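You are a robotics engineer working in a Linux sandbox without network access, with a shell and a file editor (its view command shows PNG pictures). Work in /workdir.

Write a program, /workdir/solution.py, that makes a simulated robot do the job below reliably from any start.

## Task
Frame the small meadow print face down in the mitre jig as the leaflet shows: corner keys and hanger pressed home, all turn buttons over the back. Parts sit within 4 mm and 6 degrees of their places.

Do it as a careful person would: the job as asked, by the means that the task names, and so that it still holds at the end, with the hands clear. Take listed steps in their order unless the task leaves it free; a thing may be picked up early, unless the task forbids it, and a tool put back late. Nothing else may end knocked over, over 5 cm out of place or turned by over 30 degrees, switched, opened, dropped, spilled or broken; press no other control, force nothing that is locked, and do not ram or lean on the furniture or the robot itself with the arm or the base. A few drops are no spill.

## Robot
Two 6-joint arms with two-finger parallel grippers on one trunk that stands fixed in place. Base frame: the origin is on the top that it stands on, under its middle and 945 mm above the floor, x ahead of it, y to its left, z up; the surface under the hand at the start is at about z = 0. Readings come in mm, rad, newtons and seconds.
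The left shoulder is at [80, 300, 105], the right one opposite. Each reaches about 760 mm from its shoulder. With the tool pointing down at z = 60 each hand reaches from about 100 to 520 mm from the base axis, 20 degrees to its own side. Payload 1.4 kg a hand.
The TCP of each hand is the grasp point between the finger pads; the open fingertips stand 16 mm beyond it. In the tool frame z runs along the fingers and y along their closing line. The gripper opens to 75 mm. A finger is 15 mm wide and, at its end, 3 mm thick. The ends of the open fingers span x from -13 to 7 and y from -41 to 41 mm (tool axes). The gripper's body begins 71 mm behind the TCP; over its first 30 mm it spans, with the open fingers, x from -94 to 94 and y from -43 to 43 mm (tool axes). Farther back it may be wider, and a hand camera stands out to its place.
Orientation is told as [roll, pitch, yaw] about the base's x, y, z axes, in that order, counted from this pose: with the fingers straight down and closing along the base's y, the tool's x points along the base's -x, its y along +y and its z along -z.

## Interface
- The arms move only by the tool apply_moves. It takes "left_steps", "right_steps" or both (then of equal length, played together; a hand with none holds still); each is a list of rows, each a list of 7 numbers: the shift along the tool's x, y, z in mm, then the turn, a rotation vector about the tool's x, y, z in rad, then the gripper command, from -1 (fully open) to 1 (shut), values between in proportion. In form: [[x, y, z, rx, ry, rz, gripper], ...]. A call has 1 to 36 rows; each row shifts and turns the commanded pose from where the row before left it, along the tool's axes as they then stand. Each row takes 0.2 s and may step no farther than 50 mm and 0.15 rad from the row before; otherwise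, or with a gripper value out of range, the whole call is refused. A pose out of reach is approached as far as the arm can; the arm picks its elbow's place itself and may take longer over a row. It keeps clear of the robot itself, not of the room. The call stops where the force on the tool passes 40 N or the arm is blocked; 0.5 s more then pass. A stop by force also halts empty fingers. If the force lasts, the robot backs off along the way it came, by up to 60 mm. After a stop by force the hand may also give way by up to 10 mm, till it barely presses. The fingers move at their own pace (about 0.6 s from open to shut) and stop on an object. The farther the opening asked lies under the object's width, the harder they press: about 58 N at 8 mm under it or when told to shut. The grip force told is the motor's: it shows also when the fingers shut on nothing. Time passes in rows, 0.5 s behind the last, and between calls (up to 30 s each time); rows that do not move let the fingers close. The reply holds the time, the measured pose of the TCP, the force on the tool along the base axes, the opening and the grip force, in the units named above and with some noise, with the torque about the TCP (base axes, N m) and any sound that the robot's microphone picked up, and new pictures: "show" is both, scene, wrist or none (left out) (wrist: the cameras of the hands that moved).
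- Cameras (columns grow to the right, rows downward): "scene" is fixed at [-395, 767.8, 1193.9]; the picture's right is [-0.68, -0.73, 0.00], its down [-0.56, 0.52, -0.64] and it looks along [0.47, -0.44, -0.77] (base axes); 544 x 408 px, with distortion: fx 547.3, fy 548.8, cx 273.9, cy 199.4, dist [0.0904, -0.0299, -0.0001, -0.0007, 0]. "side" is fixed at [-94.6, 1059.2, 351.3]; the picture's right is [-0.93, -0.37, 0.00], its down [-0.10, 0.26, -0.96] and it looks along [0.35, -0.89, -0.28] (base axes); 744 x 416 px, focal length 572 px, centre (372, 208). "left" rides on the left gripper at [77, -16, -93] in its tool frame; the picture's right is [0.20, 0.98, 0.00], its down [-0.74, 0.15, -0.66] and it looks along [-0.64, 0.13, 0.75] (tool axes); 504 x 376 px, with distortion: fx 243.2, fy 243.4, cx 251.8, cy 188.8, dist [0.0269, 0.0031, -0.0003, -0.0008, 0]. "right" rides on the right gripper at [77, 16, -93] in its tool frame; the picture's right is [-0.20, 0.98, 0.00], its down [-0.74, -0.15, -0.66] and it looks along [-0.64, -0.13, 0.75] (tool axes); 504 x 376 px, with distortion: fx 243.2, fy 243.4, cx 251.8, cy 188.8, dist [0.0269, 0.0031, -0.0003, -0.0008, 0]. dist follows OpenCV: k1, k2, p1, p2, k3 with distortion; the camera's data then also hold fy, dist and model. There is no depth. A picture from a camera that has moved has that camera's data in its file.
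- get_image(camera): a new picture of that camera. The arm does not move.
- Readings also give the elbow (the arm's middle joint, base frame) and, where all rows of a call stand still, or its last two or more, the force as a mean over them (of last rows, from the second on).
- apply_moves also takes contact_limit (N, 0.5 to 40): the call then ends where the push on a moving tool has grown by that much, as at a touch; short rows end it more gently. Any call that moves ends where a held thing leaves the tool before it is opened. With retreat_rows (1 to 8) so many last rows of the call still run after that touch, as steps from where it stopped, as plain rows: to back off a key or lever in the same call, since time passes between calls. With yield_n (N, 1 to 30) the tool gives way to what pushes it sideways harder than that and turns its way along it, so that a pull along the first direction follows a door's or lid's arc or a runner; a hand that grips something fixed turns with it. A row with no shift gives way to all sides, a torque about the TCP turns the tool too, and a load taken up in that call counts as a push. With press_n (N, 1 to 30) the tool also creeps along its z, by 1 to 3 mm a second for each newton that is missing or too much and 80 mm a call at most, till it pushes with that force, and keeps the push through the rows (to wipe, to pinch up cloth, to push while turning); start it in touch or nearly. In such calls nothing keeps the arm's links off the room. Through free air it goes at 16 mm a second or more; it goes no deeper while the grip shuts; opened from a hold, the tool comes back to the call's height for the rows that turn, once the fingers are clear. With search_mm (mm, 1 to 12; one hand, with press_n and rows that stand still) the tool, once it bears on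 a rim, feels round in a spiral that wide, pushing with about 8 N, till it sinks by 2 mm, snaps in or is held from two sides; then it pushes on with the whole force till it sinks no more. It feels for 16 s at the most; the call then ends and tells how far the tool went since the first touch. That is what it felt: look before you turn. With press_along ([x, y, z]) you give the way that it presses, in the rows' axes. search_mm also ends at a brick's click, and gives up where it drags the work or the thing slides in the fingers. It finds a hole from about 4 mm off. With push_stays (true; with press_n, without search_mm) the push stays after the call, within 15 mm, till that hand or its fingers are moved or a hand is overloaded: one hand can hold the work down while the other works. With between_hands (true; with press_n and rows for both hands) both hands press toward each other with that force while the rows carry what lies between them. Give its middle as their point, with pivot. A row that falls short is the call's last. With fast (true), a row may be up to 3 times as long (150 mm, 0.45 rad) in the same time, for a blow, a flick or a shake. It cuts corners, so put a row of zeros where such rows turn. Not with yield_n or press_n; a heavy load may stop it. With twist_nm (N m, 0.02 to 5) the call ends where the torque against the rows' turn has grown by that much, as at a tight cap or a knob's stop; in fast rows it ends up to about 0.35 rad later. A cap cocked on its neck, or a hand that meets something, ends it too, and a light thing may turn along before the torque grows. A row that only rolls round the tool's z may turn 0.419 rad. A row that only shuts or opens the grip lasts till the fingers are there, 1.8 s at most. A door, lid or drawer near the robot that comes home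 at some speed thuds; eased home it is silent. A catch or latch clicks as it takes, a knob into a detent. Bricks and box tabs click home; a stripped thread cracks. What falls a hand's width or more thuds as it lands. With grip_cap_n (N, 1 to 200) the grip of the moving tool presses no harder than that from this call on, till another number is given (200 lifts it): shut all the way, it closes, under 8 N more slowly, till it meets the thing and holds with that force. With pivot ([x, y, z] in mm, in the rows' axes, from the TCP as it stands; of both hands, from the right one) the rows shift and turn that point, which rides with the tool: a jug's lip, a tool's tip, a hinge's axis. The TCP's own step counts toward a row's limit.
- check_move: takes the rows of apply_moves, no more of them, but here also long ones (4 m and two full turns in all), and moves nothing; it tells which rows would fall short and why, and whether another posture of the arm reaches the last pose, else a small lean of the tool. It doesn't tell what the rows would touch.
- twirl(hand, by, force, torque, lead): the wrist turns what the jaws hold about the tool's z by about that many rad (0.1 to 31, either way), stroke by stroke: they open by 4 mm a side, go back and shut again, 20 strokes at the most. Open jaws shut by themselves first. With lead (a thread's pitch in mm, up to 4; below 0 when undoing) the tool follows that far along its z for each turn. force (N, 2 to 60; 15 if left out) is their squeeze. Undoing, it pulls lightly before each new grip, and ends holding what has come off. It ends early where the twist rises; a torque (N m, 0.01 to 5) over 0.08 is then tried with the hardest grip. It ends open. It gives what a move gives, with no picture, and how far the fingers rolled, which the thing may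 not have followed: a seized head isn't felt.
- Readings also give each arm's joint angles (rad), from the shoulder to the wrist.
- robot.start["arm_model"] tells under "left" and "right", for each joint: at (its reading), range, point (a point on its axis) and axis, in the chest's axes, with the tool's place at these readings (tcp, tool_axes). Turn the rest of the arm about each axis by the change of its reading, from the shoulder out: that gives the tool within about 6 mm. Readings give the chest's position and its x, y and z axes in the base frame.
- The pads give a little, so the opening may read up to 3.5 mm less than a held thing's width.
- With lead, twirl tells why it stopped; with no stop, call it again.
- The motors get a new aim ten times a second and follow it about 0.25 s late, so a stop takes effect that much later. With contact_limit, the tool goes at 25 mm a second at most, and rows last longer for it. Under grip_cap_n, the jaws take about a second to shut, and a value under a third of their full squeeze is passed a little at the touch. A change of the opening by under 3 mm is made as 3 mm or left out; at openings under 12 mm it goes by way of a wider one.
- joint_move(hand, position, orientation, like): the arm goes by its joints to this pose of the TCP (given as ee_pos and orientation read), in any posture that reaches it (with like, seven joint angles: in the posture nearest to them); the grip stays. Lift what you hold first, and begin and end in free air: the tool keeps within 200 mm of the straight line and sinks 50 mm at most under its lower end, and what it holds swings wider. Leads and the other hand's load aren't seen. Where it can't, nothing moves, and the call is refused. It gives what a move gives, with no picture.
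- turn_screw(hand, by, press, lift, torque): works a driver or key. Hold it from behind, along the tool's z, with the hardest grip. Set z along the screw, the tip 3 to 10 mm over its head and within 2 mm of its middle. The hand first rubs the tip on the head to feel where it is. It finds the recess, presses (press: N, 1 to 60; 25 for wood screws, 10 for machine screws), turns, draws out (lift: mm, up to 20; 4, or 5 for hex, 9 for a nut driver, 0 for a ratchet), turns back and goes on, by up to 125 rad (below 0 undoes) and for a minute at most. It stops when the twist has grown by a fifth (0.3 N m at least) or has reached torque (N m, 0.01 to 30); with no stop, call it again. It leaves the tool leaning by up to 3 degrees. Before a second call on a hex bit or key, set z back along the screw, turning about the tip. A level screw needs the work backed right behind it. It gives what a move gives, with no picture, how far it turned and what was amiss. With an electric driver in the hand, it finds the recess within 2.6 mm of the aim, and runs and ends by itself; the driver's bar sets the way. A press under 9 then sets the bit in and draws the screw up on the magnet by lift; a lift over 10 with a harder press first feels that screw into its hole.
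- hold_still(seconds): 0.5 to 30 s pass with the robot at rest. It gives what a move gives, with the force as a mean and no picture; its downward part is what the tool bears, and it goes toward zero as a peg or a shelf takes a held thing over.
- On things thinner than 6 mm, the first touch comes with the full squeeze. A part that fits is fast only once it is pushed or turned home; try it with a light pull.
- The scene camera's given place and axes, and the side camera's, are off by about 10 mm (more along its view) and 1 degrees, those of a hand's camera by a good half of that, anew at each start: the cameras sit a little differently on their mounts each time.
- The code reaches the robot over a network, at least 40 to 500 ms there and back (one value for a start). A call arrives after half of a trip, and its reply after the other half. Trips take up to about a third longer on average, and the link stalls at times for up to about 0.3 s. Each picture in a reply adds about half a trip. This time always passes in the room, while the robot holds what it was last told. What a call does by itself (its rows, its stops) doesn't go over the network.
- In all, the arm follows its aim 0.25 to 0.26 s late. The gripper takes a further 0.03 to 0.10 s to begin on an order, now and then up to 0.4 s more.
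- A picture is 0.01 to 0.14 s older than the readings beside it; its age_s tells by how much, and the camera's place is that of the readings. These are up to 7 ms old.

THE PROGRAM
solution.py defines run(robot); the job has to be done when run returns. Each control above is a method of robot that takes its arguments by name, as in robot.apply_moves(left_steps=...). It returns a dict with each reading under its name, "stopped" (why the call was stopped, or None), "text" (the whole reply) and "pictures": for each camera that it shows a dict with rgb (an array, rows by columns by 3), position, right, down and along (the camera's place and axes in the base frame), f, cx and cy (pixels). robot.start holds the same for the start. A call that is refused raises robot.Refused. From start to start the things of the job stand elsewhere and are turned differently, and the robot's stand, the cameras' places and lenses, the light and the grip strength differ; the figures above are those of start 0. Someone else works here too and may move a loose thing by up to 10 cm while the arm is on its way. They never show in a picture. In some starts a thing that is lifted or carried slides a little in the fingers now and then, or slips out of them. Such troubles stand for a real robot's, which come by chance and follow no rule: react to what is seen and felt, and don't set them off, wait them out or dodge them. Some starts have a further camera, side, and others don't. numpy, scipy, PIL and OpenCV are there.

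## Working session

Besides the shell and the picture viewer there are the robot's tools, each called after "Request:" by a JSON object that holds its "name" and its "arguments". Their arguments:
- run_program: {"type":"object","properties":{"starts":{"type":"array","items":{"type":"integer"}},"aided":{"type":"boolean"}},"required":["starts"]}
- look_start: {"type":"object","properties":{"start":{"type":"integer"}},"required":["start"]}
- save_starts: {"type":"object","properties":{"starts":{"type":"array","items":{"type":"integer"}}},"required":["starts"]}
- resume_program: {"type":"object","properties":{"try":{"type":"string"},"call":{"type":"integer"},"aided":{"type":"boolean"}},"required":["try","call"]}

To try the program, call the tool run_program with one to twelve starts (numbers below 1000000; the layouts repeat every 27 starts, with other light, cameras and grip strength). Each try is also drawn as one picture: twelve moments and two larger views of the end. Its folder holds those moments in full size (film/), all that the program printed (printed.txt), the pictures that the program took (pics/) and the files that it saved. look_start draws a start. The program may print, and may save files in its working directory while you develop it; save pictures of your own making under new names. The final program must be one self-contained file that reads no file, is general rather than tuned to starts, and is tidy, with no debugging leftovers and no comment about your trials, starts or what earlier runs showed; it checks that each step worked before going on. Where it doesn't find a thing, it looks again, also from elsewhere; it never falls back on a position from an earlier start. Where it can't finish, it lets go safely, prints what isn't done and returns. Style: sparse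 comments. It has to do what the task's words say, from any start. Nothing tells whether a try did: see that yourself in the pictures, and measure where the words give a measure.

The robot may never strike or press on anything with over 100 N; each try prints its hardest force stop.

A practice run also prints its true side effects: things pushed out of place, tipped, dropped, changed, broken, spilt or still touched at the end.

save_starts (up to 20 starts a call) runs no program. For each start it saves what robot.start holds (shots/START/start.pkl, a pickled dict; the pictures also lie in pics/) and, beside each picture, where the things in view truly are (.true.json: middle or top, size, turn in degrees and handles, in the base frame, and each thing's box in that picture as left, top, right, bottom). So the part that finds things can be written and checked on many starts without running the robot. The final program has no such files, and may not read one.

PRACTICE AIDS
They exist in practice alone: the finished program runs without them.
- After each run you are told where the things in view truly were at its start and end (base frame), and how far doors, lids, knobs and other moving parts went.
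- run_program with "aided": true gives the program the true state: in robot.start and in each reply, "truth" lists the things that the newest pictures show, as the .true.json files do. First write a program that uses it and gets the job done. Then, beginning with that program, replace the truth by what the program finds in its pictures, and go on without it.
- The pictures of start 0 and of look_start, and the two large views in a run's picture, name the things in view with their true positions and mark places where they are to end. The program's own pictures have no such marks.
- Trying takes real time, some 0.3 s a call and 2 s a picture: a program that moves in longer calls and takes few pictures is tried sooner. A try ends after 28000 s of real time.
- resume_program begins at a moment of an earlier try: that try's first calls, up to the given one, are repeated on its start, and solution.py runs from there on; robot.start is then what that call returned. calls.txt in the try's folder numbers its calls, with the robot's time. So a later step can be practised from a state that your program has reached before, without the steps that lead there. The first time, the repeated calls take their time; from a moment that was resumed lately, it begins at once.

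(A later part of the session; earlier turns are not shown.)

Request:
{"name": "run_program", "arguments": {"starts": [156,158,159,160,161,162,163,164], "aided": true}}

```text
start 156: the program ran to its end; ended at 1346 s after 763 calls; force stops 0; side effects: none; picture: runs/053_start156/film.png
truly, at the start (base frame, mm): long walnut moulding middle [205.0, 153.0, 11.0], turned -179.0 degrees; short walnut moulding middle [316.0, 332.0, 11.0], turned -13.0 degrees; long walnut moulding middle [388.0, 459.0, 11.0], turned 177.0 degrees; short walnut moulding middle [468.0, 185.0, 11.0], turned -2.0 degrees; acrylic glazing middle [486.0, -387.0, 70.0], turned -3.0 degrees; window mount middle [481.0, -460.0, 70.0], turned -3.0 degrees; small meadow print middle [487.0, -353.0, 70.0], turned -3.0 degrees; foam filler sheet middle [483.0, -424.0, 70.0], turned -3.0 degrees; hardboard back middle [479.0, -498.0, 70.0], turned -3.0 degrees; dovetail key middle [374.0, -243.0, 8.0], turned 56.0 degrees; dovetail key middle [255.0, -361.0, 8.0], turned -75.0 degrees; dovetail key middle [240.0, -514.0, 8.0], turned 109.0 degrees; dovetail key middle [270.0, -458.0, 8.0], turned -47.0 degrees; press-on hanger middle [147.0, -269.0, 5.0], turned -175.0 degrees; third turn button middle [326.0, 331.0, 26.0], turned to 0.0 degrees (shut 0.0, open 110.0); sixth turn button middle [478.0, 187.0, 26.0], turned to 0.0 degrees (shut 0.0, open 110.0)
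truly, at the end (base frame, mm): long walnut moulding middle [374.0, -85.0, 23.0], turned 90.0 degrees; short walnut moulding middle [299.0, -185.0, 23.0], turned 0.0 degrees; long walnut moulding middle [226.0, -85.0, 23.0], turned -90.0 degrees; short walnut moulding middle [301.0, 15.0, 23.0], turned 180.0 degrees; acrylic glazing middle [486.0, -387.0, 70.0], turned -3.0 degrees; window mount middle [481.0, -460.0, 70.0], turned -3.0 degrees; small meadow print middle [487.0, -353.0, 70.0], turned -3.0 degrees; foam filler sheet middle [483.0, -424.0, 70.0], turned -3.0 degrees; hardboard back middle [479.0, -498.0, 70.0], turned -3.0 degrees; dovetail key middle [225.0, 15.0, 28.0], turned 90.0 degrees; dovetail key middle [375.0, -185.0, 28.0], turned -91.0 degrees; dovetail key middle [375.0, 15.0, 28.0], turned -180.0 degrees; dovetail key middle [225.0, -186.0, 28.0], turned 179.0 degrees; press-on hanger middle [147.0, -269.0, 5.0], turned -175.0 degrees; wave print middle [293.0, 585.0, 21.0], turned -90.0 degrees; third turn button middle [310.0, -183.0, 38.0], turned to 0.0 degrees (shut 0.0, open 110.0)
truly, parts that move: third turn button turns from 0 (shut) to 110 (open) degrees: 0 at the start, 0 to 0 on the way, 0 at the end; sixth turn button turns from 0 (shut) to 110 (open) degrees: 0 at the start, 0 to 0 on the way, 0 at the end; fifth turn button turns from 0 (shut) to 110 (open) degrees: 0 at the start, 0 to 0 on the way, 0 at the end; first turn button turns from 0 (shut) to 110 (open) degrees: 0 at the start, 0 to 0 on the way, 0 at the end; second turn button turns from 0 (shut) to 110 (open) degrees: 0 at the start, 0 to 0 on the way, 0 at the end; fourth turn button turns from 0 (shut) to 110 (open) degrees: 0 at the start, 0 to 0 on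 the way, 0 at the end
keyed

start 158: the program ran to its end; ended at 1193 s after 698 calls; force stops 0; side effects: none; picture: runs/053_start158/film.png
truly, at the start (base frame, mm): long walnut moulding middle [361.0, 375.0, 11.0], turned 3.0 degrees; short walnut moulding middle [281.0, 550.0, 11.0], turned -4.0 degrees; long walnut moulding middle [380.0, 619.0, 11.0], turned 0.0 degrees; short walnut moulding middle [286.0, 469.0, 11.0], turned -1.0 degrees; acrylic glazing middle [479.0, -173.0, 70.0], turned 2.0 degrees; window mount middle [479.0, -244.0, 70.0], turned 2.0 degrees; small meadow print middle [478.0, -137.0, 70.0], turned 2.0 degrees; foam filler sheet middle [481.0, -210.0, 70.0], turned 2.0 degrees; hardboard back middle [484.0, -286.0, 69.0], turned 2.0 degrees; dovetail key middle [299.0, -306.0, 8.0], turned 162.0 degrees; dovetail key middle [326.0, -140.0, 8.0], turned -113.0 degrees; dovetail key middle [414.0, -397.0, 8.0], turned 148.0 degrees; dovetail key middle [216.0, -91.0, 8.0], turned 157.0 degrees; press-on hanger middle [254.0, -363.0, 5.0], turned 165.0 degrees; second turn button middle [411.0, 380.0, 26.0], turned to 0.0 degrees (shut 0.0, open 110.0); first turn button middle [332.0, 376.0, 26.0], turned to 0.0 degrees (shut 0.0, open 110.0)
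truly, at the end (base frame, mm): long walnut moulding middle [374.0, 115.0, 23.0], turned 90.0 degrees; short walnut moulding middle [300.0, 15.0, 23.0], turned 0.0 degrees; long walnut moulding middle [226.0, 115.0, 23.0], turned -90.0 degrees; short walnut moulding middle [300.0, 214.0, 23.0], turned -180.0 degrees; acrylic glazing middle [479.0, -173.0, 70.0], turned 2.0 degrees; window mount middle [479.0, -244.0, 70.0], turned 2.0 degrees; small meadow print middle [478.0, -137.0, 70.0], turned 2.0 degrees; foam filler sheet middle [481.0, -210.0, 70.0], turned 2.0 degrees; hardboard back middle [484.0, -286.0, 69.0], turned 2.0 degrees; dovetail key middle [225.0, 215.0, 28.0], turned 90.0 degrees; dovetail key middle [374.0, 215.0, 28.0], turned 1.0 degrees; dovetail key middle [225.0, 15.0, 28.0], turned -180.0 degrees; press-on hanger middle [254.0, -363.0, 5.0], turned 165.0 degrees; fourth turn button middle [228.0, 144.0, 38.0], turned to 0.0 degrees (shut 0.0, open 110.0); second turn button middle [372.0, 165.0, 38.0], turned to 0.0 degrees (shut 0.0, open 110.0); easel leaflet middle [265.0, -606.0, -72.0], turned 0.0 degrees
truly, parts that move: second turn button turns from 0 (shut) to 110 (open) degrees: 0 at the start, 0 to 0 on the way, 0 at the end; first turn button turns from 0 (shut) to 110 (open) degrees: 0 at the start, 0 to 0 on the way, 0 at the end; sixth turn button turns from 0 (shut) to 110 (open) degrees: 0 at the start, 0 to 0 on the way, 0 at the end; third turn button turns from 0 (shut) to 110 (open) degrees: 0 at the start, 0 to 0 on the way, 0 at the end; fifth turn button turns from 0 (shut) to 110 (open) degrees: 0 at the start, 0 to 0 on the way, 0 at the end; fourth turn button turns from 0 (shut) to 110 (open) degrees: 0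 at the start, 0 to 0 on the way, 0 at the end
keyed

start 159: the program ran to its end; ended at 1434 s after 774 calls; force stops 0; side effects: none; picture: runs/053_start159/film.png
truly, at the start (base frame, mm): long walnut moulding middle [268.0, 130.0, 11.0], turned 160.0 degrees; short walnut moulding middle [342.0, 254.0, 11.0], turned -2.0 degrees; long walnut moulding middle [365.0, 361.0, 11.0], turned 0.0 degrees; short walnut moulding middle [437.0, 442.0, 11.0], turned 2.0 degrees; acrylic glazing middle [395.0, -449.0, 70.0], turned -17.0 degrees; window mount middle [374.0, -518.0, 70.0], turned -17.0 degrees; small meadow print middle [405.0, -414.0, 70.0], turned -17.0 degrees; foam filler sheet middle [384.0, -485.0, 70.0], turned -17.0 degrees; hardboard back middle [363.0, -556.0, 70.0], turned -17.0 degrees; dovetail key middle [218.0, -335.0, 8.0], turned 152.0 degrees; dovetail key middle [144.0, -484.0, 8.0], turned -156.0 degrees; dovetail key middle [253.0, -382.0, 8.0], turned 124.0 degrees; dovetail key middle [381.0, -248.0, 8.0], turned -78.0 degrees; press-on hanger middle [107.0, -151.0, 5.0], turned -43.0 degrees; third turn button middle [352.0, 256.0, 26.0], turned to 0.0 degrees (shut 0.0, open 110.0); fifth turn button middle [415.0, 363.0, 26.0], turned to 0.0 degrees (shut 0.0, open 110.0)
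truly, at the end (base frame, mm): long walnut moulding middle [374.0, -85.0, 23.0], turned 90.0 degrees; short walnut moulding middle [301.0, -185.0, 23.0], turned 0.0 degrees; long walnut moulding middle [226.0, -85.0, 23.0], turned -90.0 degrees; short walnut moulding middle [300.0, 15.0, 23.0], turned -180.0 degrees; acrylic glazing middle [395.0, -449.0, 70.0], turned -17.0 degrees; window mount middle [374.0, -518.0, 70.0], turned -17.0 degrees; small meadow print middle [405.0, -414.0, 70.0], turned -17.0 degrees; foam filler sheet middle [384.0, -485.0, 70.0], turned -17.0 degrees; hardboard back middle [363.0, -556.0, 70.0], turned -17.0 degrees; dovetail key middle [226.0, -185.0, 28.0], turned 2.0 degrees; dovetail key middle [375.0, -185.0, 28.0], turned -89.0 degrees; dovetail key middle [225.0, 15.0, 28.0], turned 88.0 degrees; dovetail key middle [374.0, 15.0, 28.0], turned -1.0 degrees; press-on hanger middle [107.0, -151.0, 5.0], turned -43.0 degrees; wave print middle [293.0, 585.0, 21.0], turned -90.0 degrees; slotted sheet holder middle [384.0, -485.0, 13.0], turned -107.0 degrees
truly, parts that move: third turn button turns from 0 (shut) to 110 (open) degrees: 0 at the start, 0 to 0 on the way, 0 at the end; fifth turn button turns from 0 (shut) to 110 (open) degrees: 0 at the start, 0 to 0 on the way, 0 at the end; fourth turn button turns from 0 (shut) to 110 (open) degrees: 0 at the start, 0 to 0 on the way, 0 at the end; second turn button turns from 0 (shut) to 110 (open) degrees: 0 at the start, 0 to 0 on the way, -0 at the end; first turn button turns from 0 (shut) to 110 (open) degrees: 0 at the start, 0 to 0 on the way, 0 at the end; sixth turn button turns from 0 (shut) to 110 (open) degrees: 0 at the start, 0 to 0 on the way, 0 at the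 end
keyed

start 160: the program ran to its end; ended at 1450 s after 854 calls; force stops 0; side effects: none; picture: runs/053_start160/film.png
truly, at the start (base frame, mm): long walnut moulding middle [286.0, 215.0, 11.0], turned 10.0 degrees; short walnut moulding middle [279.0, 320.0, 11.0], turned -4.0 degrees; long walnut moulding middle [339.0, 390.0, 11.0], turned -8.0 degrees; short walnut moulding middle [201.0, 104.0, 11.0], turned -4.0 degrees; acrylic glazing middle [471.0, -420.0, 70.0], turned -21.0 degrees; window mount middle [445.0, -487.0, 70.0], turned -21.0 degrees; small meadow print middle [484.0, -386.0, 70.0], turned -21.0 degrees; foam filler sheet middle [458.0, -455.0, 70.0], turned -21.0 degrees; hardboard back middle [431.0, -524.0, 70.0], turned -21.0 degrees; dovetail key middle [269.0, -325.0, 8.0], turned -49.0 degrees; dovetail key middle [183.0, -339.0, 8.0], turned 164.0 degrees; dovetail key middle [254.0, -229.0, 8.0], turned -30.0 degrees; dovetail key middle [153.0, -224.0, 8.0], turned -49.0 degrees; press-on hanger middle [212.0, -565.0, 5.0], turned 165.0 degrees; fifth turn button middle [389.0, 385.0, 26.0], turned to 0.0 degrees (shut 0.0, open 110.0); second turn button middle [335.0, 226.0, 26.0], turned to 0.0 degrees (shut 0.0, open 110.0)
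truly, at the end (base frame, mm): long walnut moulding middle [374.0, -85.0, 23.0], turned 90.0 degrees; short walnut moulding middle [300.0, 14.0, 23.0], turned 180.0 degrees; long walnut moulding middle [226.0, -85.0, 23.0], turned -90.0 degrees; short walnut moulding middle [301.0, -185.0, 23.0], turned 0.0 degrees; acrylic glazing middle [471.0, -420.0, 70.0], turned -21.0 degrees; window mount middle [445.0, -487.0, 70.0], turned -21.0 degrees; small meadow print middle [484.0, -386.0, 70.0], turned -21.0 degrees; foam filler sheet middle [458.0, -455.0, 70.0], turned -21.0 degrees; hardboard back middle [431.0, -524.0, 70.0], turned -21.0 degrees; dovetail key middle [226.0, -186.0, 28.0], turned 2.0 degrees; dovetail key middle [225.0, 15.0, 28.0], turned -91.0 degrees; dovetail key middle [375.0, 15.0, 28.0], turned -1.0 degrees; press-on hanger middle [212.0, -565.0, 5.0], turned 165.0 degrees; wave print middle [293.0, 585.0, 21.0], turned -90.0 degrees; sixth turn button middle [311.0, -183.0, 38.0], turned to 0.0 degrees (shut 0.0, open 110.0); bow print middle [293.0, 675.0, 21.0], turned -90.0 degrees
truly, parts that move: fifth turn button turns from 0 (shut) to 110 (open) degrees: 0 at the start, 0 to 0 on the way, 0 at the end; second turn button turns from 0 (shut) to 110 (open) degrees: 0 at the start, 0 to 0 on the way, 0 at the end; fourth turn button turns from 0 (shut) to 110 (open) degrees: 0 at the start, 0 to 0 on the way, -0 at the end; third turn button turns from 0 (shut) to 110 (open) degrees: 0 at the start, 0 to 0 on the way, 0 at the end; first turn button turns from 0 (shut) to 110 (open) degrees: 0 at the start, 0 to 0 on the way, 0 at the end; sixth turn button turns from 0 (shut) to 110 (open) degrees: 0 at the start, 0 to 0 on the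 way, 0 at the end
keyed

start 161: the program ran to its end; ended at 1520 s after 785 calls; force stops 0; side effects: none; picture: runs/053_start161/film.png
truly, at the start (base frame, mm): long walnut moulding middle [254.0, 304.0, 11.0], turned -5.0 degrees; short walnut moulding middle [358.0, 503.0, 11.0], turned 2.0 degrees; long walnut moulding middle [366.0, 580.0, 11.0], turned -165.0 degrees; short walnut moulding middle [277.0, 401.0, 11.0], turned -7.0 degrees; acrylic glazing middle [484.0, -213.0, 70.0], turned -21.0 degrees; window mount middle [457.0, -280.0, 70.0], turned -21.0 degrees; small meadow print middle [497.0, -180.0, 70.0], turned -21.0 degrees; foam filler sheet middle [470.0, -248.0, 70.0], turned -21.0 degrees; hardboard back middle [443.0, -317.0, 70.0], turned -21.0 degrees; dovetail key middle [317.0, -222.0, 8.0], turned -32.0 degrees; dovetail key middle [175.0, -306.0, 8.0], turned -10.0 degrees; dovetail key middle [202.0, -249.0, 8.0], turned 7.0 degrees; dovetail key middle [287.0, -313.0, 8.0], turned -91.0 degrees; press-on hanger middle [246.0, -187.0, 5.0], turned 85.0 degrees; second turn button middle [303.0, 301.0, 26.0], turned to 0.0 degrees (shut 0.0, open 110.0); sixth turn button middle [288.0, 402.0, 26.0], turned to 0.0 degrees (shut 0.0, open 110.0)
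truly, at the end (base frame, mm): long walnut moulding middle [226.0, 115.0, 23.0], turned -90.0 degrees; short walnut moulding middle [299.0, 15.0, 23.0], turned 0.0 degrees; long walnut moulding middle [374.0, 115.0, 23.0], turned 90.0 degrees; short walnut moulding middle [300.0, 215.0, 23.0], turned 180.0 degrees; acrylic glazing middle [484.0, -213.0, 70.0], turned -21.0 degrees; window mount middle [457.0, -280.0, 70.0], turned -21.0 degrees; small meadow print middle [497.0, -180.0, 70.0], turned -21.0 degrees; foam filler sheet middle [470.0, -248.0, 70.0], turned -21.0 degrees; hardboard back middle [443.0, -317.0, 70.0], turned -21.0 degrees; dovetail key middle [374.0, 15.0, 28.0], turned 89.0 degrees; dovetail key middle [225.0, 215.0, 28.0], turned 91.0 degrees; dovetail key middle [374.0, 215.0, 28.0], turned 0.0 degrees; dovetail key middle [225.0, 15.0, 28.0], turned -1.0 degrees; sixth turn button middle [289.0, 213.0, 38.0], turned to 0.6 degrees (shut 0.0, open 110.0); first turn button middle [228.0, 144.0, 38.0], turned to 0.0 degrees (shut 0.0, open 110.0); fifth turn button middle [372.0, 164.0, 38.0], turned to 0.0 degrees (shut 0.0, open 110.0)
truly, parts that move: second turn button turns from 0 (shut) to 110 (open) degrees: 0 at the start, 0 to 0 on the way, 0 at the end; sixth turn button turns from 0 (shut) to 110 (open) degrees: 0 at the start, 0 to 0.7 on the way, 0.6 at the end; first turn button turns from 0 (shut) to 110 (open) degrees: 0 at the start, 0 to 0 on the way, 0 at the end; third turn button turns from 0 (shut) to 110 (open) degrees: 0 at the start, 0 to 0 on the way, 0 at the end; fifth turn button turns from 0 (shut) to 110 (open) degrees: 0 at the start, 0 to 0 on the way, 0 at the end; fourth turn button turns from 0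 (shut) to 110 (open) degrees: 0 at the start, 0 to 0 on the way, 0 at the end
keyed

start 162: the program ran to its end; ended at 1269 s after 765 calls; force stops 0; side effects: none; picture: runs/053_start162/film.png
truly, at the start (base frame, mm): long walnut moulding middle [353.0, 373.0, 11.0], turned -3.0 degrees; short walnut moulding middle [117.0, 434.0, 11.0], turned -170.0 degrees; long walnut moulding middle [257.0, 590.0, 11.0], turned 18.0 degrees; short walnut moulding middle [236.0, 303.0, 11.0], turned -171.0 degrees; acrylic glazing middle [468.0, -185.0, 70.0], turned -4.0 degrees; window mount middle [462.0, -256.0, 70.0], turned -4.0 degrees; small meadow print middle [470.0, -149.0, 70.0], turned -4.0 degrees; foam filler sheet middle [465.0, -222.0, 70.0], turned -4.0 degrees; hardboard back middle [459.0, -296.0, 70.0], turned -4.0 degrees; dovetail key middle [119.0, 3.0, 8.0], turned 127.0 degrees; dovetail key middle [128.0, -182.0, 8.0], turned 106.0 degrees; dovetail key middle [328.0, -236.0, 8.0], turned -19.0 degrees; dovetail key middle [249.0, -56.0, 8.0], turned -85.0 degrees; press-on hanger middle [384.0, -360.0, 5.0], turned -82.0 degrees; second turn button middle [403.0, 373.0, 26.0], turned to 0.0 degrees (shut 0.0, open 110.0); first turn button middle [324.0, 377.0, 26.0], turned to 0.0 degrees (shut 0.0, open 110.0)
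truly, at the end (base frame, mm): long walnut moulding middle [374.0, 114.0, 23.0], turned 90.0 degrees; short walnut moulding middle [300.0, 214.0, 23.0], turned 180.0 degrees; long walnut moulding middle [226.0, 115.0, 23.0], turned -90.0 degrees; short walnut moulding middle [301.0, 15.0, 23.0], turned 0.0 degrees; acrylic glazing middle [468.0, -185.0, 70.0], turned -4.0 degrees; window mount middle [462.0, -256.0, 70.0], turned -4.0 degrees; small meadow print middle [470.0, -149.0, 70.0], turned -4.0 degrees; foam filler sheet middle [465.0, -222.0, 70.0], turned -4.0 degrees; hardboard back middle [459.0, -296.0, 70.0], turned -4.0 degrees; dovetail key middle [375.0, 14.0, 28.0], turned 90.0 degrees; dovetail key middle [374.0, 215.0, 28.0], turned -179.0 degrees; dovetail key middle [226.0, 15.0, 28.0], turned -179.0 degrees; press-on hanger middle [384.0, -360.0, 5.0], turned -82.0 degrees; third turn button middle [289.0, 212.0, 38.0], turned to 0.0 degrees (shut 0.0, open 110.0); fourth turn button middle [228.0, 144.0, 38.0], turned to 0.0 degrees (shut 0.0, open 110.0); easel leaflet middle [265.0, -606.0, -72.0], turned 0.0 degrees
truly, parts that move: second turn button turns from 0 (shut) to 110 (open) degrees: 0 at the start, 0 to 0 on the way, 0 at the end; first turn button turns from 0 (shut) to 110 (open) degrees: 0 at the start, 0 to 0 on the way, 0 at the end; third turn button turns from 0 (shut) to 110 (open) degrees: 0 at the start, 0 to 0 on the way, 0 at the end; fourth turn button turns from 0 (shut) to 110 (open) degrees: 0 at the start, 0 to 0 on the way, 0 at the end; sixth turn button turns from 0 (shut) to 110 (open) degrees: 0 at the start, 0 to 0 on the way, 0 at the end; fifth turn button turns from 0 (shut) to 110 (open) degrees: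 0 at the start, 0 to 0 on the way, 0 at the end
keyed

start 163: the program ran to its end; ended at 1228 s after 721 calls; force stops 0; side effects: none; picture: runs/053_start163/film.png
truly, at the start (base frame, mm): long walnut moulding middle [264.0, 86.0, 11.0], turned 8.0 degrees; short walnut moulding middle [497.0, 304.0, 11.0], turned 8.0 degrees; long walnut moulding middle [309.0, 456.0, 11.0], turned 13.0 degrees; short walnut moulding middle [319.0, 229.0, 11.0], turned -5.0 degrees; acrylic glazing middle [478.0, -409.0, 70.0], turned 14.0 degrees; window mount middle [496.0, -479.0, 70.0], turned 14.0 degrees; small meadow print middle [469.0, -375.0, 70.0], turned 14.0 degrees; foam filler sheet middle [487.0, -446.0, 70.0], turned 14.0 degrees; hardboard back middle [506.0, -517.0, 70.0], turned 14.0 degrees; dovetail key middle [177.0, -503.0, 8.0], turned 178.0 degrees; dovetail key middle [262.0, -472.0, 8.0], turned 22.0 degrees; dovetail key middle [285.0, -312.0, 8.0], turned 165.0 degrees; press-on hanger middle [350.0, -568.0, 5.0], turned -145.0 degrees; sixth turn button middle [329.0, 230.0, 26.0], turned to 0.0 degrees (shut 0.0, open 110.0); third turn button middle [507.0, 307.0, 26.0], turned to 0.0 degrees (shut 0.0, open 110.0); fifth turn button middle [357.0, 469.0, 26.0], turned to 0.0 degrees (shut 0.0, open 110.0)
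truly, at the end (base frame, mm): long walnut moulding middle [374.0, -85.0, 23.0], turned 90.0 degrees; short walnut moulding middle [300.0, 15.0, 23.0], turned 180.0 degrees; long walnut moulding middle [226.0, -85.0, 23.0], turned -90.0 degrees; short walnut moulding middle [299.0, -185.0, 23.0], turned 0.0 degrees; acrylic glazing middle [478.0, -409.0, 70.0], turned 14.0 degrees; window mount middle [496.0, -479.0, 70.0], turned 14.0 degrees; small meadow print middle [469.0, -375.0, 70.0], turned 14.0 degrees; foam filler sheet middle [487.0, -446.0, 70.0], turned 14.0 degrees; hardboard back middle [506.0, -517.0, 70.0], turned 14.0 degrees; dovetail key middle [375.0, 15.0, 28.0], turned -180.0 degrees; dovetail key middle [374.0, -185.0, 28.0], turned 90.0 degrees; dovetail key middle [225.0, 15.0, 28.0], turned 89.0 degrees; dovetail key middle [225.0, -185.0, 28.0], turned 180.0 degrees; press-on hanger middle [350.0, -568.0, 5.0], turned -145.0 degrees; wave print middle [293.0, 585.0, 21.0], turned -90.0 degrees; bow print middle [293.0, 675.0, 21.0], turned -90.0 degrees
truly, parts that move: sixth turn button turns from 0 (shut) to 110 (open) degrees: 0 at the start, 0 to 0 on the way, 0 at the end; third turn button turns from 0 (shut) to 110 (open) degrees: 0 at the start, 0 to 0 on the way, 0 at the end; fifth turn button turns from 0 (shut) to 110 (open) degrees: 0 at the start, 0 to 0 on the way, -0 at the end; fourth turn button turns from 0 (shut) to 110 (open) degrees: 0 at the start, 0 to 0 on the way, 0 at the end; first turn button turns from 0 (shut) to 110 (open) degrees: 0 at the start, 0 to 0 on the way, 0 at the end; second turn button turns from 0 (shut) to 110 (open) degrees: 0 at the start, 0 to 0 on the way, 0 at the end
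keyed

start 164: the program ran to its end; ended at 1006 s after 639 calls; force stops 0; side effects: none; picture: runs/053_start164/film.png
truly, at the start (base frame, mm): long walnut moulding middle [313.0, 233.0, 11.0], turned -6.0 degrees; short walnut moulding middle [356.0, 306.0, 11.0], turned -1.0 degrees; long walnut moulding middle [399.0, 440.0, 11.0], turned -30.0 degrees; short walnut moulding middle [250.0, 127.0, 11.0], turned 10.0 degrees; acrylic glazing middle [464.0, -398.0, 70.0], turned 18.0 degrees; window mount middle [485.0, -467.0, 70.0], turned 18.0 degrees; small meadow print middle [453.0, -364.0, 70.0], turned 18.0 degrees; foam filler sheet middle [475.0, -434.0, 70.0], turned 18.0 degrees; hardboard back middle [497.0, -504.0, 70.0], turned 18.0 degrees; dovetail key middle [335.0, -472.0, 8.0], turned -69.0 degrees; dovetail key middle [248.0, -455.0, 8.0], turned 114.0 degrees; dovetail key middle [111.0, -184.0, 8.0], turned 1.0 degrees; dovetail key middle [391.0, -238.0, 8.0], turned 142.0 degrees; press-on hanger middle [118.0, -528.0, 5.0], turned 91.0 degrees; third turn button middle [367.0, 308.0, 26.0], turned to 0.0 degrees (shut 0.0, open 110.0); second turn button middle [362.0, 231.0, 26.0], turned to 0.0 degrees (shut 0.0, open 110.0)
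truly, at the end (base frame, mm): long walnut moulding middle [374.0, -85.0, 23.0], turned 90.0 degrees; short walnut moulding middle [300.0, 15.0, 23.0], turned -180.0 degrees; long walnut moulding middle [226.0, -85.0, 23.0], turned -90.0 degrees; short walnut moulding middle [300.0, -185.0, 23.0], turned 0.0 degrees; acrylic glazing middle [464.0, -398.0, 70.0], turned 18.0 degrees; window mount middle [485.0, -467.0, 70.0], turned 18.0 degrees; small meadow print middle [453.0, -364.0, 70.0], turned 18.0 degrees; foam filler sheet middle [475.0, -434.0, 70.0], turned 18.0 degrees; hardboard back middle [497.0, -504.0, 70.0], turned 18.0 degrees; dovetail key middle [226.0, -185.0, 28.0], turned 1.0 degrees; dovetail key middle [375.0, -185.0, 28.0], turned 89.0 degrees; dovetail key middle [374.0, 15.0, 28.0], turned 180.0 degrees; dovetail key middle [225.0, 15.0, 28.0], turned -91.0 degrees; press-on hanger middle [118.0, -528.0, 5.0], turned 91.0 degrees; wave print middle [293.0, 585.0, 21.0], turned -90.0 degrees; bow print middle [293.0, 675.0, 21.0], turned -90.0 degrees
truly, parts that move: third turn button turns from 0 (shut) to 110 (open) degrees: 0 at the start, 0 to 0 on the way, 0 at the end; second turn button turns from 0 (shut) to 110 (open) degrees: 0 at the start, 0 to 0 on the way, 0 at the end; fourth turn button turns from 0 (shut) to 110 (open) degrees: 0 at the start, 0 to 0 on the way, 0 at the end; first turn button turns from 0 (shut) to 110 (open) degrees: 0 at the start, 0 to 0 on the way, 0 at the end; sixth turn button turns from 0 (shut) to 110 (open) degrees: 0 at the start, 0 to 0 on the way, 0 at the end; fifth turn button turns from 0 (shut) to 110 (open) degrees: 0 at the start, 0 to 0 on the way, 0 at the end
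keyed
```

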